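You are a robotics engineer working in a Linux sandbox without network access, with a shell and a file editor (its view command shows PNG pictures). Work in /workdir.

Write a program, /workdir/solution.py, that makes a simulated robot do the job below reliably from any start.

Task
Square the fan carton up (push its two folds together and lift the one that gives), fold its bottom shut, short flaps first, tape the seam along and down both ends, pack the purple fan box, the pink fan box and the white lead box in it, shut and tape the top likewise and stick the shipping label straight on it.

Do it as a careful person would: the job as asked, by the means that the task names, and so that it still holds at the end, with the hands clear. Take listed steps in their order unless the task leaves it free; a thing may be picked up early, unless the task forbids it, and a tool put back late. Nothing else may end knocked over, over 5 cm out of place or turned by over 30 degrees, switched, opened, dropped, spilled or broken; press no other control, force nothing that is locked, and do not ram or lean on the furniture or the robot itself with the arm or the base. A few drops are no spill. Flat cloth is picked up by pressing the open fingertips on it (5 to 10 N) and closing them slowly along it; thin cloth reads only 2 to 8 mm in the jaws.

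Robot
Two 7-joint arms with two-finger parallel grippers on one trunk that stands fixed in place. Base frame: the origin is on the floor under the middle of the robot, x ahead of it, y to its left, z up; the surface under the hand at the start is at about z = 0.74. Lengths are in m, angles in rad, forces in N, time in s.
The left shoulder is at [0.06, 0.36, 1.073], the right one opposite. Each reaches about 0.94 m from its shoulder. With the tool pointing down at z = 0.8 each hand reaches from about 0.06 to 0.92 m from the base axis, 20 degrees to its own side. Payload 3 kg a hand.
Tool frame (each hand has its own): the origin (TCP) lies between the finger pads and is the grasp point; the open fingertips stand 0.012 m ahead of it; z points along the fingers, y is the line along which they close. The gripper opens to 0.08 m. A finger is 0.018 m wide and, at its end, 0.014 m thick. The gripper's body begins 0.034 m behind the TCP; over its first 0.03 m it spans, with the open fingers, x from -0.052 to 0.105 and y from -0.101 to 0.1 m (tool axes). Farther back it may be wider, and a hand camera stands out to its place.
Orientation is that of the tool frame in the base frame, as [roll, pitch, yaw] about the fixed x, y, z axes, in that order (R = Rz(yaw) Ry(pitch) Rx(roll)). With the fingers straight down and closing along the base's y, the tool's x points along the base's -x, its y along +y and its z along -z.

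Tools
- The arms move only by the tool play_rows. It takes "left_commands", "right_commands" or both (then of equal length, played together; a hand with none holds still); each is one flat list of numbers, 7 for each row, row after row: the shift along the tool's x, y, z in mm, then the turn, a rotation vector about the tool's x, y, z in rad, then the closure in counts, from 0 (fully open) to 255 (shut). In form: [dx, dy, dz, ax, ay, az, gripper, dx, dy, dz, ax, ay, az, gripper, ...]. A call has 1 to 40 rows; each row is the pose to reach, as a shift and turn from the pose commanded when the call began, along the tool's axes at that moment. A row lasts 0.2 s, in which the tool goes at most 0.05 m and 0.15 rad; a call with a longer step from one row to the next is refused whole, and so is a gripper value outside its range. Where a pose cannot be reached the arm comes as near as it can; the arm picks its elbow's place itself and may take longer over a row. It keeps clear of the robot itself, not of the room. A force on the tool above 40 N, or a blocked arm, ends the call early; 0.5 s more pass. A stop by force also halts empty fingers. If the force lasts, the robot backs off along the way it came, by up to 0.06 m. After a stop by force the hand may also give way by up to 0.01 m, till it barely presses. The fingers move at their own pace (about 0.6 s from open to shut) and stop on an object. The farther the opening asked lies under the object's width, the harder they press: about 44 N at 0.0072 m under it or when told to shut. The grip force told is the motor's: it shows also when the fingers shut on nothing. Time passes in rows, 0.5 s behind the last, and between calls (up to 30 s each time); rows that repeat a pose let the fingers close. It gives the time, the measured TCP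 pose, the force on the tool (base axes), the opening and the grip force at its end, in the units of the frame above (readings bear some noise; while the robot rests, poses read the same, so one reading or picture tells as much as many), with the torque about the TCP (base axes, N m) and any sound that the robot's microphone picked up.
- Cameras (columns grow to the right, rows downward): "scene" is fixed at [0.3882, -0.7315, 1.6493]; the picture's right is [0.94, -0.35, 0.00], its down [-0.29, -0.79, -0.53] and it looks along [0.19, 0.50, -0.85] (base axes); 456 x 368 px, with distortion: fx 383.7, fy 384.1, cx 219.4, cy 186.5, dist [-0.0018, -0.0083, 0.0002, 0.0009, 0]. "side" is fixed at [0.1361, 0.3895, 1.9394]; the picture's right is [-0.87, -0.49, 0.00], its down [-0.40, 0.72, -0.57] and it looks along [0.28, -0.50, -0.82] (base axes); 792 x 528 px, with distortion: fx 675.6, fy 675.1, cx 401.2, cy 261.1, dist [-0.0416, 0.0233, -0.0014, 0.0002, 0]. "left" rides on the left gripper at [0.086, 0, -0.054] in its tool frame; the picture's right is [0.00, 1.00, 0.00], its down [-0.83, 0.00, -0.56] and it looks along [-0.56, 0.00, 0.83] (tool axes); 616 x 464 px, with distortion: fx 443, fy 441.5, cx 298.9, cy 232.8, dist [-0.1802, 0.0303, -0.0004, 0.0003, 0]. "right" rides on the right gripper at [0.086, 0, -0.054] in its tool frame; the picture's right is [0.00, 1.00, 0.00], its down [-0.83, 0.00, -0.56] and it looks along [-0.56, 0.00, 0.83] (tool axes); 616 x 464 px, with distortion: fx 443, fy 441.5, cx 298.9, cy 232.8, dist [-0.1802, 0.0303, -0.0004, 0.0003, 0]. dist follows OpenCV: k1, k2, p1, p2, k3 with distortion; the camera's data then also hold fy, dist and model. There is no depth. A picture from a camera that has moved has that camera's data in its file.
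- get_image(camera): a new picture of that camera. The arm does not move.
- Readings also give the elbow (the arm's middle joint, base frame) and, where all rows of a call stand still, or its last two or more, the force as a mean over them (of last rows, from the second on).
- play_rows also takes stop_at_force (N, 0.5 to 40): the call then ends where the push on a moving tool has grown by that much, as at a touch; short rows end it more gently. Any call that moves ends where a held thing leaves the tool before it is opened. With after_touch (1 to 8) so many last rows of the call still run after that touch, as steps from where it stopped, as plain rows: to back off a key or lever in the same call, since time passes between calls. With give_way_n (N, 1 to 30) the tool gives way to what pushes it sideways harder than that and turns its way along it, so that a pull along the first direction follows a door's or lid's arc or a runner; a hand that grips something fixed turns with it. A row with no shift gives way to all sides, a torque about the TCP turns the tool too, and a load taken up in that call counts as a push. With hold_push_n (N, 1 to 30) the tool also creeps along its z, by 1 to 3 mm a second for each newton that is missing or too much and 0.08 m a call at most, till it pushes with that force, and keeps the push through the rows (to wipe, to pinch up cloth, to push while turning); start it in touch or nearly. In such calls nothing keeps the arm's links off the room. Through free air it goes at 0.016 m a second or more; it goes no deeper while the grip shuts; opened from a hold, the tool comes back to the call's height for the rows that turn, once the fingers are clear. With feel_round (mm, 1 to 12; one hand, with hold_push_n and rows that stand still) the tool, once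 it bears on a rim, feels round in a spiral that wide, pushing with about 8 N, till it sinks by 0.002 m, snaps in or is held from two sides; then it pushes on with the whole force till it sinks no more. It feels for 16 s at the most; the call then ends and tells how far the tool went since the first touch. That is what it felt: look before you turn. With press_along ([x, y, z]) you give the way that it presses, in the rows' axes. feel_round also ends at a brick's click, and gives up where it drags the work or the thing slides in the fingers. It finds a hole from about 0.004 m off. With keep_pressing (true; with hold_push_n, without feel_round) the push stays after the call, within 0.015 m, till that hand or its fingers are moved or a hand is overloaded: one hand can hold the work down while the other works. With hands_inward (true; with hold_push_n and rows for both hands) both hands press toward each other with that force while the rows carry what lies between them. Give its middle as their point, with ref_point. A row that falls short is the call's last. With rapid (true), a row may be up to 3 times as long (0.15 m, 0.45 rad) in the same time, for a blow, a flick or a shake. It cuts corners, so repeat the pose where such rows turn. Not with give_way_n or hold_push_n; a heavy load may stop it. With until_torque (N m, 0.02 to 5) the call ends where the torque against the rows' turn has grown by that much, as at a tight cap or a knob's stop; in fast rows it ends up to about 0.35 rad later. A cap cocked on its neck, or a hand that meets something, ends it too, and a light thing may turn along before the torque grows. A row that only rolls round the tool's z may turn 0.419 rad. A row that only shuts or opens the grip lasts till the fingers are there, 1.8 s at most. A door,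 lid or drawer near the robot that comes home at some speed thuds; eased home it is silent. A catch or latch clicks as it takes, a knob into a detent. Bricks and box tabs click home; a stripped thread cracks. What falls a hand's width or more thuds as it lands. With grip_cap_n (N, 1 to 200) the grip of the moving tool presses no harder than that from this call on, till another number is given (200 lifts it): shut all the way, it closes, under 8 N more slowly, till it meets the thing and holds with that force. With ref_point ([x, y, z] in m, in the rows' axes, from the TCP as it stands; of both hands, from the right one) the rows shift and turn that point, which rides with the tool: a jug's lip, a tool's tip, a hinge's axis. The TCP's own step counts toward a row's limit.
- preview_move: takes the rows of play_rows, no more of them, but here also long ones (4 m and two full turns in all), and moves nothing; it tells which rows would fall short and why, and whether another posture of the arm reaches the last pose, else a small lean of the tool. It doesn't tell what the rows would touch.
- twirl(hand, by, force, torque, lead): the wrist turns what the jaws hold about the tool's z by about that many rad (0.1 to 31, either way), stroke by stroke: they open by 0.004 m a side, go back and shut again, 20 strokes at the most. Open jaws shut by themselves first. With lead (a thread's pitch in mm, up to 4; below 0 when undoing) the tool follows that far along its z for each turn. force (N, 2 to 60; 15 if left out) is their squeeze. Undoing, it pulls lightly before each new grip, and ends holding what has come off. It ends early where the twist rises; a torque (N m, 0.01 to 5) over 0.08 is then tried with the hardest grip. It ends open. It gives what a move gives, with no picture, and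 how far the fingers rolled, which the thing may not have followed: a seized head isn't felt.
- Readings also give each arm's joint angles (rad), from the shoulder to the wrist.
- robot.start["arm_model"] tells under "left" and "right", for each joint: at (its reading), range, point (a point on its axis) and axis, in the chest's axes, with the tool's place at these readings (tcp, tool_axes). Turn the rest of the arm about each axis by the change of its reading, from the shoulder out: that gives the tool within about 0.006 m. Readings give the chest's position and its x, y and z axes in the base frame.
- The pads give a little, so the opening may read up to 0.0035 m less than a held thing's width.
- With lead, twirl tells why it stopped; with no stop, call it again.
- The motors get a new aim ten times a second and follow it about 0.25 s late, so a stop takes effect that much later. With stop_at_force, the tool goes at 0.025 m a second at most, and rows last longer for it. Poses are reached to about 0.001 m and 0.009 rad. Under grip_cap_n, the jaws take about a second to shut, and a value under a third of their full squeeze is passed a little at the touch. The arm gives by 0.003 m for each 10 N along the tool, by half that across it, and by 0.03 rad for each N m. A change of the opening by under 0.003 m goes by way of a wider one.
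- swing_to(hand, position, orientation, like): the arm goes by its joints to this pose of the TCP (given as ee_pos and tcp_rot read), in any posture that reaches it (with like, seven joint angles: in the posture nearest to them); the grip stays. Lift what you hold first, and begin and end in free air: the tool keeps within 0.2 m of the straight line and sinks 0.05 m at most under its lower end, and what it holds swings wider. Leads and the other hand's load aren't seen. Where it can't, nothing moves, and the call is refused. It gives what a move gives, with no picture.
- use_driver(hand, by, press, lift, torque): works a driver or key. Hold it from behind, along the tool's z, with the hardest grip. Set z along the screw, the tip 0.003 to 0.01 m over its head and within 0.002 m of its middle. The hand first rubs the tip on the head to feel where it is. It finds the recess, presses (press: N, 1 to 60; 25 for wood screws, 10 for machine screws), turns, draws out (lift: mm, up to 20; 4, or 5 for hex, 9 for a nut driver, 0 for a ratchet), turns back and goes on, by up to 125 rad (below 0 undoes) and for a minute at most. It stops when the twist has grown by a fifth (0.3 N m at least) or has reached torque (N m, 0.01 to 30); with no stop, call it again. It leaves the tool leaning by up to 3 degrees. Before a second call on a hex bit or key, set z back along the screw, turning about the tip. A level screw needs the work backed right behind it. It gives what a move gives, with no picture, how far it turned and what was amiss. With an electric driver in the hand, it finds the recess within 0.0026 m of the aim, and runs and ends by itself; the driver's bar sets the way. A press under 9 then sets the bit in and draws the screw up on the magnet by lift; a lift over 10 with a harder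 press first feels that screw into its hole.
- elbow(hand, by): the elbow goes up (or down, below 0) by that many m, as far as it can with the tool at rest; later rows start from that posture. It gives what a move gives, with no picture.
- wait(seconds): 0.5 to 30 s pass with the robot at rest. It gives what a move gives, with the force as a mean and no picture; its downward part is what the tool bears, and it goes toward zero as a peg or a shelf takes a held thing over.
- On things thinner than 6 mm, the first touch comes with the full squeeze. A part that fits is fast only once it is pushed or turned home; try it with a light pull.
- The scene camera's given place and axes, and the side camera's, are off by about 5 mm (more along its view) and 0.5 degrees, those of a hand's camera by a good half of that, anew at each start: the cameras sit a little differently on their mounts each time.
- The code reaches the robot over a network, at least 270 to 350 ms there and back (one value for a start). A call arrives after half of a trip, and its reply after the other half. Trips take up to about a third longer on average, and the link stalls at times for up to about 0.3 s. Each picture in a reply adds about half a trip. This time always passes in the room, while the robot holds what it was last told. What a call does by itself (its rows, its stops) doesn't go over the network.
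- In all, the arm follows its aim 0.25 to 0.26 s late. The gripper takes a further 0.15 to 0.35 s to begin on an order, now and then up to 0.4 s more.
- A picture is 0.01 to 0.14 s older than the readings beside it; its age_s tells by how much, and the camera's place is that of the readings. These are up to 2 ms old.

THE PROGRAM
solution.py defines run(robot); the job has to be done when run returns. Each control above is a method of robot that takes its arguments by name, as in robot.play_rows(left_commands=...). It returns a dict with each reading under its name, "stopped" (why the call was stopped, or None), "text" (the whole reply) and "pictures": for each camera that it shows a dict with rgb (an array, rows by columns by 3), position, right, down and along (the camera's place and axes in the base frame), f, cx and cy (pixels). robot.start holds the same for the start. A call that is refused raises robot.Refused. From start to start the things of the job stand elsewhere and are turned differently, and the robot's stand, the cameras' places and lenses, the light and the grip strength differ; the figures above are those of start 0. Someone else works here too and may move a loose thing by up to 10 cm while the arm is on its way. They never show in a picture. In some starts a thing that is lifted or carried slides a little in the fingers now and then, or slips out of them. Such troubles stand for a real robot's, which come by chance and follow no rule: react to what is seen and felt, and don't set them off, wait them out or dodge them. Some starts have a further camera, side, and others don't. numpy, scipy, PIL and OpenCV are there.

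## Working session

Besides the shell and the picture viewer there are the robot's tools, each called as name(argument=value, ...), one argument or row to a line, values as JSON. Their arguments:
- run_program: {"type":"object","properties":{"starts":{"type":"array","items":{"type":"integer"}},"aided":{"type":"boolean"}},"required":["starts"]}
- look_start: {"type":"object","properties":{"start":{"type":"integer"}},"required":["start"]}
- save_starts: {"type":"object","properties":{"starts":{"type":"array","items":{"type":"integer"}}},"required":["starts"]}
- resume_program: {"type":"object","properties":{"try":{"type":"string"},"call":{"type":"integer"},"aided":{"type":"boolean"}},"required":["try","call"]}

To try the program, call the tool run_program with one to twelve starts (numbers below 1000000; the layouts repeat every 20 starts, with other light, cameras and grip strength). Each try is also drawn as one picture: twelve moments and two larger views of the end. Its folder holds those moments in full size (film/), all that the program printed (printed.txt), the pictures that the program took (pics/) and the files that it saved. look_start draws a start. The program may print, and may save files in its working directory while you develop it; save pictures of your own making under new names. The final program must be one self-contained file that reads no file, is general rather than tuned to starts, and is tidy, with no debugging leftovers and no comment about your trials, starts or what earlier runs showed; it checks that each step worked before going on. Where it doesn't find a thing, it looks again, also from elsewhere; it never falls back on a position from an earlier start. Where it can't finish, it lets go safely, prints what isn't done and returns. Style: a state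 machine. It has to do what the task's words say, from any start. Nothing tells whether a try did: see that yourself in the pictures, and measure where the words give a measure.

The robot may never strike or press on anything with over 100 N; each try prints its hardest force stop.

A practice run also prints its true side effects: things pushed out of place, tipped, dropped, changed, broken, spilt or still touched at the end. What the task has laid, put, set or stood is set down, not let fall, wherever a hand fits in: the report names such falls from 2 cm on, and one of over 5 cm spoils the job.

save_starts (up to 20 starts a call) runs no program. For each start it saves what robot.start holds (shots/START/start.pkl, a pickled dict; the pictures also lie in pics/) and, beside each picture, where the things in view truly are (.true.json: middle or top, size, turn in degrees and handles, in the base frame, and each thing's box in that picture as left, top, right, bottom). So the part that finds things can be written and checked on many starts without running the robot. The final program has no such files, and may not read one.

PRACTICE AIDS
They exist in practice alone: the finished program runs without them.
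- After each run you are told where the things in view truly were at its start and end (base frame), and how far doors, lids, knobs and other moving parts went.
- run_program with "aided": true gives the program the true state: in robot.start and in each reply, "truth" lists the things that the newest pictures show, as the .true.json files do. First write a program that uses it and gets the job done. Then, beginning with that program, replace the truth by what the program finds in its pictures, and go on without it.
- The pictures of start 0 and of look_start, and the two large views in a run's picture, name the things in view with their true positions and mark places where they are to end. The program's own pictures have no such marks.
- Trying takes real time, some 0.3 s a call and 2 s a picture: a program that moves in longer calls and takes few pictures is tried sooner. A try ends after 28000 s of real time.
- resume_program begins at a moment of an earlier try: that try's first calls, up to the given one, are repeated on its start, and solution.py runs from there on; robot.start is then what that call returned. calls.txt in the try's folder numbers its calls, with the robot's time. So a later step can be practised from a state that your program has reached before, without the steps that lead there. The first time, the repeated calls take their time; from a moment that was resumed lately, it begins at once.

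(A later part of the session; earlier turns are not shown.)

```bash
cd /workdir && export OMP_NUM_THREADS=1 OPENBLAS_NUM_THREADS=1; timeout 560 python3 fake.py > fake_all.txt; grep -v -E "l:h/knob" fake_all.txt | cut -c1-150; cat core.py things.py sight.py eyes.py job.py > solution.py; python3 -m py_compile solution.py; for f in core things sight eyes job; do cp $f.py bak/${f}_060.py; done; cp solution.py bak/solution_060.py
```

```text
 0 sta:0.52,-0.35,221 squ:0.54,-0.25,196 L-54 tur:0.48,-0.32,180 squ:0.53,-0.26,197 L-54 t=1092
     stand_up: lJ 0.050 j3@sta254
     check_standing: rC 0.004 carton:93@loo31
 1 sta:0.38,-0.17,221 squ:0.43,-0.06,234 L-66 tur:0.41,-0.12,180 squ:0.37,-0.04,242 L-66 fac:0.41,-0.12,180 t=1210
     fold_long: AA 0.020 l:wr/f7@fol380
     square: rJ 0.035 j4@car294
     start_tape: rC 0.002 leaflet:link15@sta504
     label: rC 0.007 wall:h29@lab822
 2 sta:0.53,-0.24,221 squ:0.54,-0.17,200 L-60 tur:0.53,-0.23,180 squ:0.54,-0.14,202 L-66 fac:0.53,-0.14,180 t=1148
 3 sta:0.46,-0.36,221 squ:0.51,-0.31,202 L-66 tur:0.46,-0.36,180 squ:0.46,-0.29,205 L-66 fac:0.46,-0.21,180 t=1169
     stand_up: lJ 0.066 j5@pla242; lC -0.000 white:h78@pla242
     check_standing: rC 0.002 carton:47@loo31
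 4 sta:0.43,-0.24,221 squ:0.48,-0.13,214 L-54 tur:0.46,-0.16,180 squ:0.39,-0.04,239 L-66 fac:0.46,-0.12,180 t=1175
     stand_up: lC 0.007 purple:h78@pla242
     face_feeder: CC 0.005 sweep@lin658
 5 sta:0.43,-0.25,221 squ:0.48,-0.18,219 L-66 tur:0.46,-0.22,180 squ:0.40,-0.13,229 L-66 fac:0.46,-0.18,180 t=1178
     square: rJ 0.074 j4@car294
     fold_long: lJ 0.050 j7@fol370; AA 0.018 l:wr/f7@fol380
 6 sta:0.52,-0.16,221 squ:0.54,-0.14,202 L-66 tur:0.48,-0.15,180 squ:0.53,-0.14,204 L-66 t=1083
 7 sta:0.43,-0.15,221 squ:0.48,-0.10,214 L-54 tur:0.46,-0.12,180 squ:0.43,-0.05,224 L-60 fac:0.46,-0.12,180 t=1174
 8 sta:0.43,-0.18,221 squ:0.48,-0.11,214 L-54 tur:0.46,-0.18,180 squ:0.43,-0.05,225 L-54 fac:0.46,-0.12,180 t=1200
     stand_up: lC 0.007 white:h78@pla242
     label: AA 0.018 l:h/wr@lab835
 9 sta:0.52,-0.31,221 squ:0.54,-0.21,198 L-60 tur:0.47,-0.27,180 squ:0.52,-0.22,202 L-54 t=1092
     stand_up: lC 0.000 white:h76@pla242
     check_standing: rC 0.007 carton:93@loo31
10 sta:0.52,-0.20,221 squ:0.54,-0.14,202 L-66 tur:0.48,-0.17,180 squ:0.53,-0.14,204 L-66 t=1086
11 sta:0.52,-0.18,221 squ:0.54,-0.14,202 L-66 tur:0.50,-0.17,180 squ:0.54,-0.14,202 L-66 t=1084
12 sta:0.48,-0.29,221 squ:0.53,-0.22,200 L-54 tur:0.46,-0.25,180 squ:0.45,-0.11,228 L-66 fac:0.46,-0.18,180 t=1130
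     check_standing: rC 0.007 carton:93@loo31
     square: rJ 0.065 j4@car294
13 sta:0.48,-0.32,221 squ:0.53,-0.24,198 L-54 tur:0.46,-0.27,180 squ:0.44,-0.13,226 L-66 fac:0.46,-0.22,180 t=1139
     check_standing: rC 0.006 carton:93@loo31
     square: rJ 0.065 j4@car294
     fold_long: lJ 0.061 j7@fol370; AA 0.021 l:wr/f7@fol380
14 sta:0.38,-0.25,221 squ:0.43,-0.18,221 L-66 tur:0.41,-0.22,180 squ:0.34,-0.09,239 L-66 fac:0.41,-0.18,180 t=1185
     square: rJ 0.035 j4@car294
     face_feeder: CC 0.005 sweep@lin658
15 sta:0.48,-0.25,221 squ:0.53,-0.16,202 L-60 tur:0.46,-0.24,180 squ:0.48,-0.13,214 L-54 fac:0.46,-0.16,180 t=1126
     stand_up: lC -0.010 white:h76@pla242
     square: rJ 0.068 j4@car294
16 sta:0.54,-0.22,221 squ:0.55,-0.14,200 L-66 tur:0.54,-0.19,180 squ:0.55,-0.14,200 L-66 t=1086
17 sta:0.63,-0.25,221 squ:0.64,-0.14,188 L-66 tur:0.63,-0.15,180 whi:0.63,-0.21,180 squ:0.64,-0.14,188 L-66 t=1123
     stand_up: lC 0.006 white:h78@pla242
     return_gun: rC 0.006 leaflet:h104@put423
     turn_over: lC 0.006 purple:h54@car651
     fold_short: lJ 0.061 j5@fol345
     return_gun: rC 0.006 leaflet:h104@put423
18 sta:0.57,-0.24,221 squ:0.57,-0.16,196 L-66 tur:0.57,-0.22,180 squ:0.57,-0.14,197 L-66 t=1091
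     stand_up: lC 0.005 white:h76@pla242
19 sta:0.38,-0.24,221 squ:0.43,-0.17,223 L-66 tur:0.41,-0.22,180 squ:0.35,-0.08,239 L-66 fac:0.41,-0.17,180 t=1210
     stand_up: rJ 0.029 j4@pla242; rC -0.018 wall:link5@sta254
     square: rJ 0.035 j4@car294
```

run_program(
  starts=[400,402,403,405,408,412,413,415,404,418,417,401],
)

```text
start 400: the program ran to its end; ended at 1135 s after 479 calls; force stops 0; side effects: none; picture: runs/060_start400/film.png
truly, at the start (base frame, m): fan carton middle [0.548, -0.27, 0.742], turned -90.0 degrees; purple fan box middle [0.485, -0.012, 0.778], turned -90.0 degrees; fan carton inside top [0.503, -0.27, 0.843], turned -90.0 degrees; pink fan box middle [0.553, 0.087, 0.778], turned 94.0 degrees; white lead box middle [0.498, -0.091, 0.76], turned -89.0 degrees; shipping label middle [0.668, -0.04, 0.815], turned -90.0 degrees; fan carton back bottom flap middle [0.447, -0.47, 0.753], turned to 0.0 degrees (shut 90.0, open 0.0); fan carton back wall middle [0.548, -0.47, 0.753], turned to 178.0 degrees (shut 90.0, open 0.0); label feeder middle [0.694, -0.04, 0.777], turned -90.0 degrees; red scrap tray middle [0.648, 0.275, 0.755], turned -90.0 degrees; new impeller middle [0.523, 0.315, 0.752], turned -90.0 degrees; fan carton front bottom flap middle [0.447, -0.27, 0.742], turned to 0.0 degrees (shut 90.0, open 0.0); fan carton back top flap middle [0.649, -0.47, 0.753], turned to 0.0 degrees (shut 90.0, open 0.0); fan carton left bottom flap middle [0.451, -0.25, 0.749], turned to 0.0 degrees (shut 90.0, open 0.0); fan carton left wall middle [0.548, -0.25, 0.749], turned to 2.0 degrees (shut 90.0, open 0.0); fan carton front top flap middle [0.649, -0.27, 0.742], turned to 0.0 degrees (shut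 90.0, open 0.0)
truly, at the end (base frame, m): fan carton middle [0.497, -0.169, 0.792], turned 16.0 degrees; purple fan box middle [0.61, -0.238, 0.785], turned 17.0 degrees; fan carton inside top [0.525, -0.267, 0.748], turned 16.0 degrees; pink fan box middle [0.441, -0.289, 0.785], turned 17.0 degrees; white lead box middle [0.526, -0.263, 0.763], turned 18.0 degrees; shipping label middle [0.504, -0.222, 0.845], turned -75.0 degrees; fan carton back top flap middle [0.545, -0.315, 0.843], turned to 89.7 degrees (shut 90.0, open 0.0); fan carton left top flap middle [0.459, -0.285, 0.839], turned to 89.8 degrees (shut 90.0, open 0.0); fan carton right top flap middle [0.597, -0.248, 0.839], turned to 89.8 degrees (shut 90.0, open 0.0); fan carton front top flap middle [0.511, -0.218, 0.843], turned to 90.0 degrees (shut 90.0, open 0.0); fan carton back wall middle [0.559, -0.363, 0.792], turned to 91.8 degrees (shut 90.0, open 0.0); fan carton left wall middle [0.411, -0.3, 0.792], turned to 88.2 degrees (shut 90.0, open 0.0)
truly, parts that move: fan carton back bottom flap turns from 90 (shut) to 0 (open) degrees: 0 at the start, -16.2 to 90.2 on the way, 90 at the end; fan carton back wall turns from 90 (shut) to 0 (open) degrees: 178 at the start, 45 to 178 on the way, 91.8 at the end; fan carton front bottom flap turns from 90 (shut) to 0 (open) degrees: 0 at the start, 0 to 90.2 on the way, 90 at the end; fan carton back top flap turns from 90 (shut) to 0 (open) degrees: 0 at the start, -17.7 to 90.2 on the way, 89.7 at the end; fan carton left bottom flap turns from 90 (shut) to 0 (open) degrees: 0 at the start, 0 to 95.4 on the way, 89.8 at the end; fan carton left wall turns from 90 (shut) to 0 (open) degrees: 2 at the start, 2 to 135 on the way, 88.2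 at the end; fan carton front top flap turns from 90 (shut) to 0 (open) degrees: 0 at the start, -0.6 to 90.2 on the way, 90 at the end; fan carton left top flap turns from 90 (shut) to 0 (open) degrees: 0 at the start, -0.5 to 95.8 on the way, 89.8 at the end
survey
make_room
stand_up
check_standing
square
fold_short
fold_long
fetch_gun
start_tape
run_tape
end_tape
return_gun
check_tape
turn_over
check_turned
pack
check_box
pack
check_box
pack
check_box
square
fold_short
fold_long
fetch_gun
start_tape
run_tape
end_tape
return_gun
check_tape
face_feeder
label
press_label
check_label
All done.

start 402: the program ran to its end; ended at 1142 s after 485 calls; force stops 0; side effects: none; picture: runs/060_start402/film.png
truly, at the start (base frame, m): fan carton middle [0.561, -0.196, 0.742], turned -98.0 degrees; purple fan box middle [0.531, 0.086, 0.778], turned -91.0 degrees; fan carton inside top [0.517, -0.19, 0.843], turned -98.0 degrees; pink fan box middle [0.546, 0.26, 0.778], turned 10.0 degrees; white lead box middle [0.593, 0.004, 0.76], turned -83.0 degrees; shipping label middle [0.721, 0.049, 0.815], turned -94.0 degrees; fan carton back wall middle [0.533, -0.394, 0.753], turned to 178.0 degrees (shut 90.0, open 0.0); fan carton back top flap middle [0.633, -0.408, 0.753], turned to 0.0 degrees (shut 90.0, open 0.0); fan carton right wall middle [0.53, -0.414, 0.745], turned to 2.0 degrees (shut 90.0, open 0.0); fan carton back bottom flap middle [0.432, -0.38, 0.753], turned to 0.0 degrees (shut 90.0, open 0.0); fan carton right top flap middle [0.626, -0.428, 0.745], turned to -0.0 degrees (shut 90.0, open 0.0); new impeller middle [0.573, 0.415, 0.752], turned -90.0 degrees; fan carton left wall middle [0.564, -0.176, 0.749], turned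 to 2.0 degrees (shut 90.0, open 0.0); fan carton right bottom flap middle [0.433, -0.4, 0.745], turned to -0.0 degrees (shut 90.0, open 0.0); fan carton left top flap middle [0.66, -0.19, 0.749], turned to 0.0 degrees (shut 90.0, open 0.0); fan carton front top flap middle [0.661, -0.21, 0.742], turned to 0.0 degrees (shut 90.0, open 0.0)
truly, at the end (base frame, m): fan carton middle [0.505, -0.049, 0.792], turned 20.0 degrees; purple fan box middle [0.627, -0.11, 0.785], turned 22.0 degrees; fan carton inside top [0.54, -0.144, 0.748], turned 20.0 degrees; pink fan box middle [0.461, -0.172, 0.785], turned 20.0 degrees; white lead box middle [0.544, -0.143, 0.763], turned 22.0 degrees; shipping label middle [0.515, -0.101, 0.845], turned -69.0 degrees; fan carton front top flap middle [0.523, -0.096, 0.843], turned to 90.1 degrees (shut 90.0, open 0.0); fan carton back top flap middle [0.563, -0.19, 0.843], turned to 89.6 degrees (shut 90.0, open 0.0); fan carton left top flap middle [0.476, -0.166, 0.839], turned to 89.8 degrees (shut 90.0, open 0.0); fan carton right top flap middle [0.61, -0.12, 0.839], turned to 89.8 degrees (shut 90.0, open 0.0); fan carton back wall middle [0.581, -0.238, 0.792], turned to 91.8 degrees (shut 90.0, open 0.0); fan carton left wall middle [0.429, -0.185, 0.792], turned to 88.2 degrees (shut 90.0, open 0.0)
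truly, parts that move: fan carton back wall turns from 90 (shut) to 0 (open) degrees: 178 at the start, 45 to 178 on the way, 91.8 at the end; fan carton back top flap turns from 90 (shut) to 0 (open) degrees: 0 at the start, -17.5 to 90.2 on the way, 89.6 at the end; fan carton right wall turns from 90 (shut) to 0 (open) degrees: 2 at the start, 2 to 135 on the way, 88.2 at the end; fan carton back bottom flap turns from 90 (shut) to 0 (open) degrees: 0 at the start, -18.1 to 90.2 on the way, 90 at the end; fan carton right top flap turns from 90 (shut) to 0 (open) degrees: -0 at the start, -0 to 96.1 on the way, 89.8 at the end; fan carton left wall turns from 90 (shut) to 0 (open) degrees: 2 at the start, 2 to 135 on the way, 88.2 at the end; fan carton right bottom flap turns from 90 (shut) to 0 (open) degrees: -0 at the start, -0 to 96 on the way, 89.8 at the end; fan carton left top flap turns from 90 (shut) to 0 (open) degrees: 0 at the start, 0 to 95.1 on the way, 89.8 at the end
survey
make_room
stand_up
check_standing
square
fold_short
fold_long
fetch_gun
start_tape
run_tape
end_tape
return_gun
check_tape
turn_over
check_turned
pack
check_box
pack
check_box
pack
check_box
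square
fold_short
fold_long
fetch_gun
start_tape
run_tape
end_tape
return_gun
check_tape
face_feeder
label
press_label
check_label
All done.

start 403: the program ran to its end; ended at 1239 s after 538 calls; force stops 0; side effects: none; picture: runs/060_start403/film.png
truly, at the start (base frame, m): fan carton middle [0.481, -0.304, 0.742], turned -78.0 degrees; purple fan box middle [0.434, -0.041, 0.778], turned -99.0 degrees; fan carton inside top [0.438, -0.314, 0.843], turned -78.0 degrees; pink fan box middle [0.426, 0.122, 0.778], turned -111.0 degrees; white lead box middle [0.53, -0.129, 0.76], turned 94.0 degrees; shipping label middle [0.602, -0.013, 0.815], turned -91.0 degrees; fan carton back wall middle [0.524, -0.5, 0.753], turned to 178.0 degrees (shut 90.0, open 0.0); label feeder middle [0.628, -0.014, 0.777], turned -91.0 degrees; fan carton back top flap middle [0.623, -0.478, 0.753], turned to 0.0 degrees (shut 90.0, open 0.0); fan carton back bottom flap middle [0.425, -0.521, 0.753], turned to 0.0 degrees (shut 90.0, open 0.0); fan carton left wall middle [0.477, -0.285, 0.749], turned to 2.0 degrees (shut 90.0, open 0.0); fan carton left top flap middle [0.572, -0.264, 0.749], turned to 0.0 degrees (shut 90.0, open 0.0); fan carton front top flap middle [0.58, -0.283, 0.742], turned to 0.0 degrees (shut 90.0, open 0.0); fan carton left bottom flap middle [0.382, -0.306, 0.749], turned to 0.0 degrees (shut 90.0, open 0.0); fan carton front bottom flap middle [0.382, -0.326, 0.742], turned to 0.0 degrees (shut 90.0, open 0.0); red scrap tray middle [0.598, 0.275, 0.755], turned -90.0 degrees
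truly, at the end (base frame, m): fan carton middle [0.436, -0.204, 0.792], turned 24.0 degrees; purple fan box middle [0.559, -0.258, 0.785], turned 24.0 degrees; fan carton inside top [0.478, -0.296, 0.748], turned 24.0 degrees; pink fan box middle [0.397, -0.33, 0.785], turned -158.0 degrees; white lead box middle [0.477, -0.292, 0.763], turned -155.0 degrees; shipping label middle [0.45, -0.256, 0.845], turned -65.0 degrees; fan carton back top flap middle [0.5, -0.342, 0.843], turned to 89.7 degrees (shut 90.0, open 0.0); fan carton left top flap middle [0.414, -0.325, 0.839], turned to 89.8 degrees (shut 90.0, open 0.0); fan carton front top flap middle [0.457, -0.25, 0.843], turned to 90.0 degrees (shut 90.0, open 0.0); fan carton right top flap middle [0.543, -0.267, 0.839], turned to 89.8 degrees (shut 90.0, open 0.0); fan carton back wall middle [0.521, -0.388, 0.792], turned to 90.5 degrees (shut 90.0, open 0.0); fan carton left wall middle [0.368, -0.346, 0.792], turned to 89.5 degrees (shut 90.0, open 0.0)
truly, parts that move: fan carton back wall turns from 90 (shut) to 0 (open) degrees: 178 at the start, 45 to 178 on the way, 90.5 at the end; fan carton back top flap turns from 90 (shut) to 0 (open) degrees: 0 at the start, -17.8 to 90.2 on the way, 89.7 at the end; fan carton back bottom flap turns from 90 (shut) to 0 (open) degrees: 0 at the start, -14.8 to 90.2 on the way, 90 at the end; fan carton left wall turns from 90 (shut) to 0 (open) degrees: 2 at the start, 2 to 135 on the way, 89.5 at the end; fan carton left top flap turns from 90 (shut) to 0 (open) degrees: 0 at the start, 0 to 97 on the way, 89.8 at the end; fan carton front top flap turns from 90 (shut) to 0 (open) degrees: 0 at the start, -1 to 90.2 on the way, 90 at the end; fan carton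 left bottom flap turns from 90 (shut) to 0 (open) degrees: 0 at the start, 0 to 95.5 on the way, 89.8 at the end; fan carton front bottom flap turns from 90 (shut) to 0 (open) degrees: 0 at the start, -0.1 to 90.2 on the way, 90 at the end
survey
make_room
stand_up
check_standing
square
fold_short
fold_long
fetch_gun
start_tape
run_tape
end_tape
return_gun
check_tape
turn_over
check_turned
pack
check_box
pack
check_box
pack
check_box
square
fold_short
fold_long
fetch_gun
start_tape
run_tape
end_tape
return_gun
check_tape
face_feeder
label
  label failed: a move was cut short: out of reach
press_label
check_label
All done.

start 405: the program ran to its end; ended at 1600 s after 744 calls; force stops 1, the hardest at 40 N; side effects: none; picture: runs/060_start405/film.png
truly, at the start (base frame, m): fan carton middle [0.448, -0.17, 0.742], turned -90.0 degrees; purple fan box middle [0.385, 0.088, 0.778], turned -90.0 degrees; fan carton inside top [0.403, -0.17, 0.843], turned -90.0 degrees; pink fan box middle [0.342, 0.25, 0.778], turned -66.0 degrees; white lead box middle [0.398, 0.009, 0.76], turned -89.0 degrees; shipping label middle [0.568, 0.06, 0.815], turned -90.0 degrees; label feeder middle [0.594, 0.06, 0.777], turned -90.0 degrees; fan carton back wall middle [0.448, -0.37, 0.753], turned to 178.0 degrees (shut 90.0, open 0.0); fan carton back top flap middle [0.549, -0.37, 0.753], turned to 0.0 degrees (shut 90.0, open 0.0); fan carton right top flap middle [0.545, -0.39, 0.745], turned to -0.0 degrees (shut 90.0, open 0.0); fan carton left wall middle [0.448, -0.15, 0.749], turned to 2.0 degrees (shut 90.0, open 0.0); fan carton left top flap middle [0.545, -0.15, 0.749], turned to 0.0 degrees (shut 90.0, open 0.0); fan carton front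 top flap middle [0.549, -0.17, 0.742], turned to 0.0 degrees (shut 90.0, open 0.0); fan carton back bottom flap middle [0.347, -0.37, 0.753], turned to 0.0 degrees (shut 90.0, open 0.0); fan carton right bottom flap middle [0.35, -0.39, 0.745], turned to -0.0 degrees (shut 90.0, open 0.0); fan carton left bottom flap middle [0.351, -0.15, 0.749], turned to 0.0 degrees (shut 90.0, open 0.0)
truly, at the end (base frame, m): fan carton middle [0.459, -0.114, 0.792], turned 0.0 degrees; purple fan box middle [0.426, 0.15, 0.767], turned -103.0 degrees; fan carton inside top [0.458, -0.216, 0.748], turned 0.0 degrees; pink fan box middle [0.342, 0.25, 0.778], turned -66.0 degrees; white lead box middle [0.398, 0.009, 0.76], turned -89.0 degrees; shipping label middle [0.568, 0.06, 0.815], turned -90.0 degrees; fan carton back top flap middle [0.464, -0.316, 0.895], turned to 1.3 degrees (shut 90.0, open 0.0); red scrap tray middle [0.548, 0.375, 0.755], turned -90.0 degrees; new impeller middle [0.423, 0.415, 0.752], turned -90.0 degrees; fan carton right top flap middle [0.583, -0.216, 0.89], turned to 0.0 degrees (shut 90.0, open 0.0); fan carton left top flap middle [0.34, -0.214, 0.89], turned to -0.0 degrees (shut 90.0, open 0.0); fan carton back wall middle [0.464, -0.317, 0.793], turned to 91.8 degrees (shut 90.0, open 0.0); red tape gun middle [0.459, -0.611, 0.769], turned 11.0 degrees; broken impeller middle [0.343, 0.495, 0.752], turned -90.0 degrees; label feeder middle [0.594, 0.06, 0.777], turned -90.0 degrees
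truly, parts that move: fan carton back wall turns from 90 (shut) to 0 (open) degrees: 178 at the start, 45 to 178 on the way, 91.8 at the end; fan carton back top flap turns from 90 (shut) to 0 (open) degrees: 0 at the start, 0 to 8.9 on the way, 1.3 at the end; fan carton right top flap turns from 90 (shut) to 0 (open) degrees: -0 at the start, -0 to -0 on the way, 0 at the end; fan carton left wall turns from 90 (shut) to 0 (open) degrees: 2 at the start, 2 to 135 on the way, 88.2 at the end; fan carton left top flap turns from 90 (shut) to 0 (open) degrees: 0 at the start, 0 to 0 on the way, -0 at the end; fan carton front top flap turns from 90 (shut) to 0 (open) degrees: 0 at the start, -0.8 to 1.9 on the way, 0.6 at the end; fan carton back bottom flap turns from 90 (shut) to 0 (open) degrees: 0 at the start, -20.8 to 90.2 on the way, 89.7 at the end; fan carton right bottom flap turns from 90 (shut) to 0 (open) degrees: -0 at the start, -0 to 97 on the way, 89.8 at the end
survey
make_room
stand_up
check_standing
square
fold_short
fold_long
fetch_gun
start_tape
run_tape
end_tape
return_gun
check_tape
turn_over
check_turned
pack
  pack failed: a move was cut short: stopped in row 15 (left hand): the held thing left the tool; the commanded pose is now the measured one
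check_box
pack
  pack failed: cannot get to: purple
check_box
pack
  pack failed: the purple box was missed
check_box
pack
  pack failed: cannot get to: purple
check_box
pack
  pack failed: the purple box was missed
  let_go failed: a move was cut short: stopped in row 1 (left hand): the force on the tool passed its limit at 40 N (the readings are from after the stop); the commanded pose is now the measured one
check_box
pack
  pack failed: cannot get to: purple
check_box
pack
  pack failed: not found: purple
check_box
pack
  pack failed: cannot get to: purple
check_box
Not done: pack the purple box; pack the pink box; pack the white box; shut and tape the top; stick the label on.

start 408: the program ran to its end; ended at 1282 s after 535 calls; force stops 0; side effects: none; picture: runs/060_start408/film.png
truly, at the start (base frame, m): fan carton middle [0.419, -0.13, 0.742], turned -81.0 degrees; purple fan box middle [0.369, 0.127, 0.778], turned -91.0 degrees; fan carton inside top [0.375, -0.137, 0.843], turned -81.0 degrees; pink fan box middle [0.464, 0.256, 0.778], turned 61.0 degrees; white lead box middle [0.411, 0.046, 0.76], turned -81.0 degrees; shipping label middle [0.631, 0.094, 0.815], turned -115.0 degrees; red scrap tray middle [0.548, 0.425, 0.755], turned -90.0 degrees; label feeder middle [0.654, 0.083, 0.777], turned -115.0 degrees; fan carton back top flap middle [0.549, -0.313, 0.753], turned to 0.0 degrees (shut 90.0, open 0.0); fan carton back wall middle [0.449, -0.328, 0.753], turned to 178.0 degrees (shut 90.0, open 0.0); fan carton front top flap middle [0.519, -0.115, 0.742], turned to 0.0 degrees (shut 90.0, open 0.0); fan carton left top flap middle [0.512, -0.096, 0.749], turned to 0.0 degrees (shut 90.0, open 0.0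); leaflet middle [0.806, -0.284, 0.873], turned -90.0 degrees; fan carton left wall middle [0.416, -0.111, 0.749], turned to 2.0 degrees (shut 90.0, open 0.0); fan carton back bottom flap middle [0.349, -0.343, 0.753], turned to 0.0 degrees (shut 90.0, open 0.0); fan carton left bottom flap middle [0.32, -0.125, 0.749], turned to 0.0 degrees (shut 90.0, open 0.0)
truly, at the end (base frame, m): fan carton middle [0.457, -0.018, 0.792], turned 0.0 degrees; purple fan box middle [0.549, -0.118, 0.785], turned 2.0 degrees; fan carton inside top [0.457, -0.12, 0.748], turned 0.0 degrees; pink fan box middle [0.371, -0.116, 0.785], turned 1.0 degrees; white lead box middle [0.459, -0.116, 0.765], turned 2.0 degrees; shipping label middle [0.448, -0.069, 0.845], turned -91.0 degrees; fan carton back top flap middle [0.462, -0.171, 0.843], turned to 89.7 degrees (shut 90.0, open 0.0); fan carton front top flap middle [0.457, -0.069, 0.843], turned to 90.0 degrees (shut 90.0, open 0.0); fan carton left top flap middle [0.388, -0.118, 0.839], turned to 89.8 degrees (shut 90.0, open 0.0); fan carton right top flap middle [0.531, -0.121, 0.839], turned to 89.8 degrees (shut 90.0, open 0.0); fan carton back wall middle [0.462, -0.222, 0.792], turned to 91.7 degrees (shut 90.0, open 0.0); fan carton left wall middle [0.338, -0.119, 0.792], turned to 88.3 degrees (shut 90.0, open 0.0)
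truly, parts that move: fan carton back top flap turns from 90 (shut) to 0 (open) degrees: 0 at the start, -18.5 to 90.2 on the way, 89.7 at the end; fan carton back wall turns from 90 (shut) to 0 (open) degrees: 178 at the start, 45 to 178 on the way, 91.7 at the end; fan carton front top flap turns from 90 (shut) to 0 (open) degrees: 0 at the start, -0.9 to 90.2 on the way, 90 at the end; fan carton left top flap turns from 90 (shut) to 0 (open) degrees: 0 at the start, 0 to 95 on the way, 89.8 at the end; fan carton left wall turns from 90 (shut) to 0 (open) degrees: 2 at the start, 2 to 135 on the way, 88.3 at the end; fan carton back bottom flap turns from 90 (shut) to 0 (open) degrees: 0 at the start, -16.5 to 90.2 on the way, 90 at the end; fan carton left bottom flap turns from 90 (shut) to 0 (open) degrees: 0 at the start, 0 to 96.5 on the way, 89.8 at the end; fan carton right wall turns from 90 (shut) to 0 (open) degrees: 2 at the start, 2 to 135 on the way, 88.3 at the end
survey
make_room
stand_up
check_standing
square
fold_short
fold_long
fetch_gun
start_tape
run_tape
end_tape
return_gun
check_tape
turn_over
check_turned
pack
check_box
pack
check_box
pack
check_box
square
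fold_short
fold_long
fetch_gun
start_tape
run_tape
end_tape
return_gun
check_tape
face_feeder
label
press_label
check_label
All done.

start 412: the program ran to its end; ended at 1207 s after 513 calls; force stops 0; side effects: none; picture: runs/060_start412/film.png
truly, at the start (base frame, m): fan carton middle [0.52, -0.244, 0.742], turned -105.0 degrees; purple fan box middle [0.354, 0.019, 0.778], turned -9.0 degrees; fan carton inside top [0.477, -0.232, 0.843], turned -105.0 degrees; pink fan box middle [0.426, 0.227, 0.778], turned 111.0 degrees; white lead box middle [0.465, -0.022, 0.76], turned 140.0 degrees; shipping label middle [0.667, 0.005, 0.815], turned -90.0 degrees; fan carton left wall middle [0.526, -0.224, 0.749], turned to 2.0 degrees (shut 90.0, open 0.0); fan carton back wall middle [0.469, -0.437, 0.753], turned to 178.0 degrees (shut 90.0, open 0.0); fan carton left top flap middle [0.62, -0.25, 0.749], turned to 0.0 degrees (shut 90.0, open 0.0); fan carton back top flap middle [0.566, -0.463, 0.753], turned to 0.0 degrees (shut 90.0, open 0.0); fan carton front top flap middle [0.618, -0.27, 0.742], turned to 0.0 degrees (shut 90.0, open 0.0); fan carton left bottom flap middle [0.432, -0.199, 0.749], turned to 0.0 degrees (shut 90.0, open 0.0); fan carton back bottom flap middle [0.371, -0.41, 0.753], turned to 0.0 degrees (shut 90.0, open 0.0); fan carton front bottom flap middle [0.423, -0.217, 0.742], turned to 0.0 degrees (shut 90.0, open 0.0); leaflet middle [0.838, -0.389, 0.873], turned -77.0 degrees; label feeder middle [0.693, 0.006, 0.777], turned -90.0 degrees
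truly, at the end (base frame, m): fan carton middle [0.454, -0.073, 0.792], turned 0.0 degrees; purple fan box middle [0.546, -0.173, 0.785], turned 2.0 degrees; fan carton inside top [0.454, -0.175, 0.748], turned 0.0 degrees; pink fan box middle [0.367, -0.176, 0.785], turned -177.0 degrees; white lead box middle [0.457, -0.174, 0.763], turned -179.0 degrees; shipping label middle [0.447, -0.125, 0.845], turned -90.0 degrees; fan carton back top flap middle [0.46, -0.226, 0.843], turned to 89.6 degrees (shut 90.0, open 0.0); fan carton front top flap middle [0.454, -0.124, 0.843], turned to 90.0 degrees (shut 90.0, open 0.0); fan carton left top flap middle [0.386, -0.174, 0.839], turned to 89.8 degrees (shut 90.0, open 0.0); fan carton right top flap middle [0.528, -0.177, 0.839], turned to 89.8 degrees (shut 90.0, open 0.0); fan carton back wall middle [0.46, -0.277, 0.792], turned to 91.8 degrees (shut 90.0, open 0.0); fan carton left wall middle [0.335, -0.175, 0.792], turned to 88.2 degrees (shut 90.0, open 0.0)
truly, parts that move: fan carton left wall turns from 90 (shut) to 0 (open) degrees: 2 at the start, 2 to 135 on the way, 88.2 at the end; fan carton back wall turns from 90 (shut) to 0 (open) degrees: 178 at the start, 45 to 178 on the way, 91.8 at the end; fan carton left top flap turns from 90 (shut) to 0 (open) degrees: 0 at the start, -0.2 to 96.2 on the way, 89.8 at the end; fan carton back top flap turns from 90 (shut) to 0 (open) degrees: 0 at the start, -16.9 to 90.2 on the way, 89.6 at the end; fan carton front top flap turns from 90 (shut) to 0 (open) degrees: 0 at the start, -0.6 to 90.2 on the way, 90 at the end; fan carton left bottom flap turns from 90 (shut) to 0 (open) degrees: 0 at the start, 0 to 97.1 on the way, 89.8 at the end; fan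 carton back bottom flap turns from 90 (shut) to 0 (open) degrees: 0 at the start, -16.6 to 90.2 on the way, 90 at the end; fan carton front bottom flap turns from 90 (shut) to 0 (open) degrees: 0 at the start, -0.1 to 90.2 on the way, 90 at the end
survey
make_room
stand_up
check_standing
square
fold_short
fold_long
fetch_gun
start_tape
run_tape
end_tape
return_gun
check_tape
turn_over
check_turned
pack
check_box
pack
check_box
pack
check_box
square
fold_short
fold_long
fetch_gun
start_tape
run_tape
end_tape
return_gun
check_tape
face_feeder
label
press_label
check_label
All done.

start 413: the program ran to its end; ended at 1163 s after 493 calls; force stops 0; side effects: none; picture: runs/060_start413/film.png
truly, at the start (base frame, m): fan carton middle [0.468, -0.225, 0.742], turned -96.0 degrees; purple fan box middle [0.412, 0.044, 0.778], turned -96.0 degrees; fan carton inside top [0.424, -0.221, 0.843], turned -96.0 degrees; pink fan box middle [0.489, 0.155, 0.778], turned -111.0 degrees; white lead box middle [0.505, -0.043, 0.76], turned -100.0 degrees; shipping label middle [0.652, -0.024, 0.815], turned -87.0 degrees; fan carton left wall middle [0.47, -0.205, 0.749], turned to 2.0 degrees (shut 90.0, open 0.0); fan carton back wall middle [0.449, -0.424, 0.753], turned to 178.0 degrees (shut 90.0, open 0.0); fan carton left top flap middle [0.567, -0.215, 0.749], turned to 0.0 degrees (shut 90.0, open 0.0); fan carton front top flap middle [0.569, -0.235, 0.742], turned to 0.0 degrees (shut 90.0, open 0.0); fan carton back top flap middle [0.55, -0.434, 0.753], turned to 0.0 degrees (shut 90.0, open 0.0); fan carton left bottom flap middle [0.373, -0.196, 0.749], turned to 0.0 degrees (shut 90.0, open 0.0); fan carton front bottom flap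 middle [0.368, -0.215, 0.742], turned to 0.0 degrees (shut 90.0, open 0.0); fan carton back bottom flap middle [0.348, -0.414, 0.753], turned to 0.0 degrees (shut 90.0, open 0.0); label feeder middle [0.678, -0.022, 0.777], turned -87.0 degrees; red scrap tray middle [0.598, 0.325, 0.755], turned -90.0 degrees
truly, at the end (base frame, m): fan carton middle [0.461, -0.116, 0.792], turned 0.0 degrees; purple fan box middle [0.552, -0.218, 0.785], turned 1.0 degrees; fan carton inside top [0.46, -0.218, 0.748], turned 0.0 degrees; pink fan box middle [0.375, -0.218, 0.785], turned -179.0 degrees; white lead box middle [0.464, -0.217, 0.763], turned 1.0 degrees; shipping label middle [0.453, -0.168, 0.845], turned -90.0 degrees; fan carton back top flap middle [0.466, -0.269, 0.843], turned to 89.6 degrees (shut 90.0, open 0.0); fan carton front top flap middle [0.46, -0.167, 0.843], turned to 90.0 degrees (shut 90.0, open 0.0); fan carton left top flap middle [0.392, -0.217, 0.839], turned to 89.8 degrees (shut 90.0, open 0.0); fan carton right top flap middle [0.534, -0.22, 0.839], turned to 89.8 degrees (shut 90.0, open 0.0); fan carton back wall middle [0.465, -0.32, 0.792], turned to 91.7 degrees (shut 90.0, open 0.0); fan carton left wall middle [0.341, -0.218, 0.792], turned to 88.3 degrees (shut 90.0, open 0.0)
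truly, parts that move: fan carton left wall turns from 90 (shut) to 0 (open) degrees: 2 at the start, 2 to 135 on the way, 88.3 at the end; fan carton back wall turns from 90 (shut) to 0 (open) degrees: 178 at the start, 45 to 178 on the way, 91.7 at the end; fan carton left top flap turns from 90 (shut) to 0 (open) degrees: 0 at the start, 0 to 96.7 on the way, 89.8 at the end; fan carton front top flap turns from 90 (shut) to 0 (open) degrees: 0 at the start, -0.5 to 90.2 on the way, 90 at the end; fan carton back top flap turns from 90 (shut) to 0 (open) degrees: 0 at the start, -16.7 to 90.2 on the way, 89.6 at the end; fan carton left bottom flap turns from 90 (shut) to 0 (open) degrees: 0 at the start, 0 to 95.8 on the way, 89.8 at the end; fan carton front bottom flap turns from 90 (shut) to 0 (open) degrees: 0 at the start, -0.6 to 90.2 on the way, 90 at the end; fan carton back bottom flap turns from 90 (shut) to 0 (open) degrees: 0 at the start, -18.2 to 90.2 on the way, 90 at the end
survey
make_room
stand_up
check_standing
square
fold_short
fold_long
fetch_gun
start_tape
run_tape
end_tape
return_gun
check_tape
turn_over
check_turned
pack
check_box
pack
check_box
pack
check_box
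square
fold_short
fold_long
fetch_gun
start_tape
run_tape
end_tape
return_gun
check_tape
face_feeder
label
press_label
check_label
All done.

start 415: the program ran to its end; ended at 1208 s after 518 calls; force stops 0; side effects: none; picture: runs/060_start415/film.png
truly, at the start (base frame, m): fan carton middle [0.498, -0.17, 0.742], turned -90.0 degrees; purple fan box middle [0.435, 0.088, 0.778], turned -90.0 degrees; fan carton inside top [0.453, -0.17, 0.843], turned -90.0 degrees; pink fan box middle [0.517, 0.217, 0.778], turned -98.0 degrees; white lead box middle [0.495, -0.009, 0.76], turned 96.0 degrees; shipping label middle [0.618, 0.06, 0.815], turned -90.0 degrees; fan carton back wall middle [0.498, -0.37, 0.753], turned to 178.0 degrees (shut 90.0, open 0.0); fan carton back bottom flap middle [0.397, -0.37, 0.753], turned to 0.0 degrees (shut 90.0, open 0.0); fan carton back top flap middle [0.599, -0.37, 0.753], turned to 0.0 degrees (shut 90.0, open 0.0); fan carton right bottom flap middle [0.4, -0.39, 0.745], turned to -0.0 degrees (shut 90.0, open 0.0); fan carton left wall middle [0.498, -0.15, 0.749], turned to 2.0 degrees (shut 90.0, open 0.0); fan carton front bottom flap middle [0.397, -0.17, 0.742], turned to 0.0 degrees (shut 90.0, open 0.0); fan carton front top flap middle [0.599, -0.17, 0.742], turned to 0.0 degrees (shut 90.0, open 0.0); fan carton left bottom flap middle [0.401, -0.15, 0.749], turned to 0.0 degrees (shut 90.0, open 0.0); fan carton left top flap middle [0.595, -0.15, 0.749], turned to 0.0 degrees (shut 90.0, open 0.0); label feeder middle [0.644, 0.06, 0.777], turned -90.0 degrees
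truly, at the end (base frame, m): fan carton middle [0.454, -0.043, 0.792], turned 0.0 degrees; purple fan box middle [0.545, -0.14, 0.785], turned 3.0 degrees; fan carton inside top [0.454, -0.144, 0.748], turned 0.0 degrees; pink fan box middle [0.368, -0.144, 0.785], turned 1.0 degrees; white lead box middle [0.458, -0.143, 0.763], turned -178.0 degrees; shipping label middle [0.45, -0.095, 0.845], turned -91.0 degrees; fan carton back top flap middle [0.46, -0.195, 0.843], turned to 89.6 degrees (shut 90.0, open 0.0); fan carton front top flap middle [0.454, -0.093, 0.843], turned to 90.0 degrees (shut 90.0, open 0.0); fan carton left top flap middle [0.386, -0.143, 0.839], turned to 89.8 degrees (shut 90.0, open 0.0); fan carton right top flap middle [0.528, -0.146, 0.839], turned to 89.8 degrees (shut 90.0, open 0.0); fan carton back wall middle [0.46, -0.246, 0.792], turned to 91.9 degrees (shut 90.0, open 0.0); fan carton left wall middle [0.335, -0.144, 0.792], turned to 88.1 degrees (shut 90.0, open 0.0)
truly, parts that move: fan carton back wall turns from 90 (shut) to 0 (open) degrees: 178 at the start, 45 to 178 on the way, 91.9 at the end; fan carton back bottom flap turns from 90 (shut) to 0 (open) degrees: 0 at the start, -16.4 to 90.2 on the way, 90 at the end; fan carton back top flap turns from 90 (shut) to 0 (open) degrees: 0 at the start, -17 to 90.2 on the way, 89.6 at the end; fan carton right bottom flap turns from 90 (shut) to 0 (open) degrees: -0 at the start, -0 to 95.4 on the way, 89.8 at the end; fan carton left wall turns from 90 (shut) to 0 (open) degrees: 2 at the start, 2 to 135 on the way, 88.1 at the end; fan carton front bottom flap turns from 90 (shut) to 0 (open) degrees: 0 at the start, 0 to 90.2 on the way, 90 at the end; fan carton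 front top flap turns from 90 (shut) to 0 (open) degrees: 0 at the start, -1.1 to 90.2 on the way, 90 at the end; fan carton left bottom flap turns from 90 (shut) to 0 (open) degrees: 0 at the start, 0 to 96 on the way, 89.8 at the end
survey
make_room
stand_up
check_standing
square
fold_short
fold_long
fetch_gun
start_tape
run_tape
end_tape
return_gun
check_tape
turn_over
check_turned
pack
check_box
pack
check_box
pack
check_box
square
fold_short
fold_long
fetch_gun
start_tape
run_tape
end_tape
return_gun
check_tape
face_feeder
label
press_label
check_label
All done.

start 404: the program ran to its end; ended at 1183 s after 517 calls; force stops 0; side effects: none; picture: runs/060_start404/film.png
truly, at the start (base frame, m): fan carton middle [0.448, -0.12, 0.742], turned -90.0 degrees; purple fan box middle [0.404, 0.074, 0.778], turned -90.0 degrees; fan carton inside top [0.403, -0.12, 0.843], turned -90.0 degrees; pink fan box middle [0.361, 0.295, 0.778], turned -160.0 degrees; white lead box middle [0.529, 0.243, 0.76], turned -3.0 degrees; shipping label middle [0.568, 0.11, 0.815], turned -90.0 degrees; leaflet middle [0.787, -0.24, 0.873], turned -90.0 degrees; fan carton back top flap middle [0.549, -0.32, 0.753], turned to 0.0 degrees (shut 90.0, open 0.0); fan carton front top flap middle [0.549, -0.12, 0.742], turned to 0.0 degrees (shut 90.0, open 0.0); fan carton left top flap middle [0.545, -0.1, 0.749], turned to 0.0 degrees (shut 90.0, open 0.0); fan carton back wall middle [0.448, -0.32, 0.753], turned to 178.0 degrees (shut 90.0, open 0.0); fan carton left wall middle [0.448, -0.1, 0.749], turned to 2.0 degrees (shut 90.0, open 0.0); red scrap tray middle [0.548, 0.425, 0.755], turned -90.0 degrees; new impeller middle [0.423, 0.465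, 0.752], turned -90.0 degrees; label feeder middle [0.594, 0.11, 0.777], turned -90.0 degrees; fan carton back bottom flap middle [0.347, -0.32, 0.753], turned to 0.0 degrees (shut 90.0, open 0.0)
truly, at the end (base frame, m): fan carton middle [0.454, -0.018, 0.792], turned 0.0 degrees; purple fan box middle [0.546, -0.116, 0.785], turned -178.0 degrees; fan carton inside top [0.454, -0.12, 0.748], turned 0.0 degrees; pink fan box middle [0.368, -0.12, 0.785], turned -179.0 degrees; white lead box middle [0.456, -0.121, 0.763], turned 1.0 degrees; shipping label middle [0.445, -0.07, 0.845], turned -90.0 degrees; fan carton back top flap middle [0.458, -0.171, 0.843], turned to 89.6 degrees (shut 90.0, open 0.0); fan carton front top flap middle [0.454, -0.069, 0.843], turned to 90.0 degrees (shut 90.0, open 0.0); fan carton left top flap middle [0.385, -0.119, 0.839], turned to 89.8 degrees (shut 90.0, open 0.0); fan carton right top flap middle [0.527, -0.121, 0.839], turned to 89.8 degrees (shut 90.0, open 0.0); fan carton back wall middle [0.458, -0.222, 0.792], turned to 91.3 degrees (shut 90.0, open 0.0); fan carton left wall middle [0.334, -0.12, 0.792], turned to 88.7 degrees (shut 90.0, open 0.0)
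truly, parts that move: fan carton back top flap turns from 90 (shut) to 0 (open) degrees: 0 at the start, -17 to 90.2 on the way, 89.6 at the end; fan carton front top flap turns from 90 (shut) to 0 (open) degrees: 0 at the start, -1 to 90.2 on the way, 90 at the end; fan carton left top flap turns from 90 (shut) to 0 (open) degrees: 0 at the start, 0 to 96.1 on the way, 89.8 at the end; fan carton back wall turns from 90 (shut) to 0 (open) degrees: 178 at the start, 45 to 178 on the way, 91.3 at the end; fan carton left wall turns from 90 (shut) to 0 (open) degrees: 2 at the start, 2 to 135 on the way, 88.7 at the end; fan carton back bottom flap turns from 90 (shut) to 0 (open) degrees: 0 at the start, -17.4 to 90.2 on the way, 90 at the end; fan carton right wall turns from 90 (shut) to 0 (open) degrees: 2 at the start, 2 to 135 on the way, 88.7 at the end; fan carton right top flap turns from 90 (shut) to 0 (open) degrees: -0 at the start, -0 to 95 on the way, 89.8 at the end
survey
make_room
stand_up
check_standing
square
fold_short
fold_long
fetch_gun
start_tape
run_tape
end_tape
return_gun
check_tape
turn_over
check_turned
pack
check_box
pack
check_box
pack
check_box
square
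fold_short
fold_long
fetch_gun
start_tape
run_tape
end_tape
return_gun
check_tape
face_feeder
label
press_label
check_label
All done.

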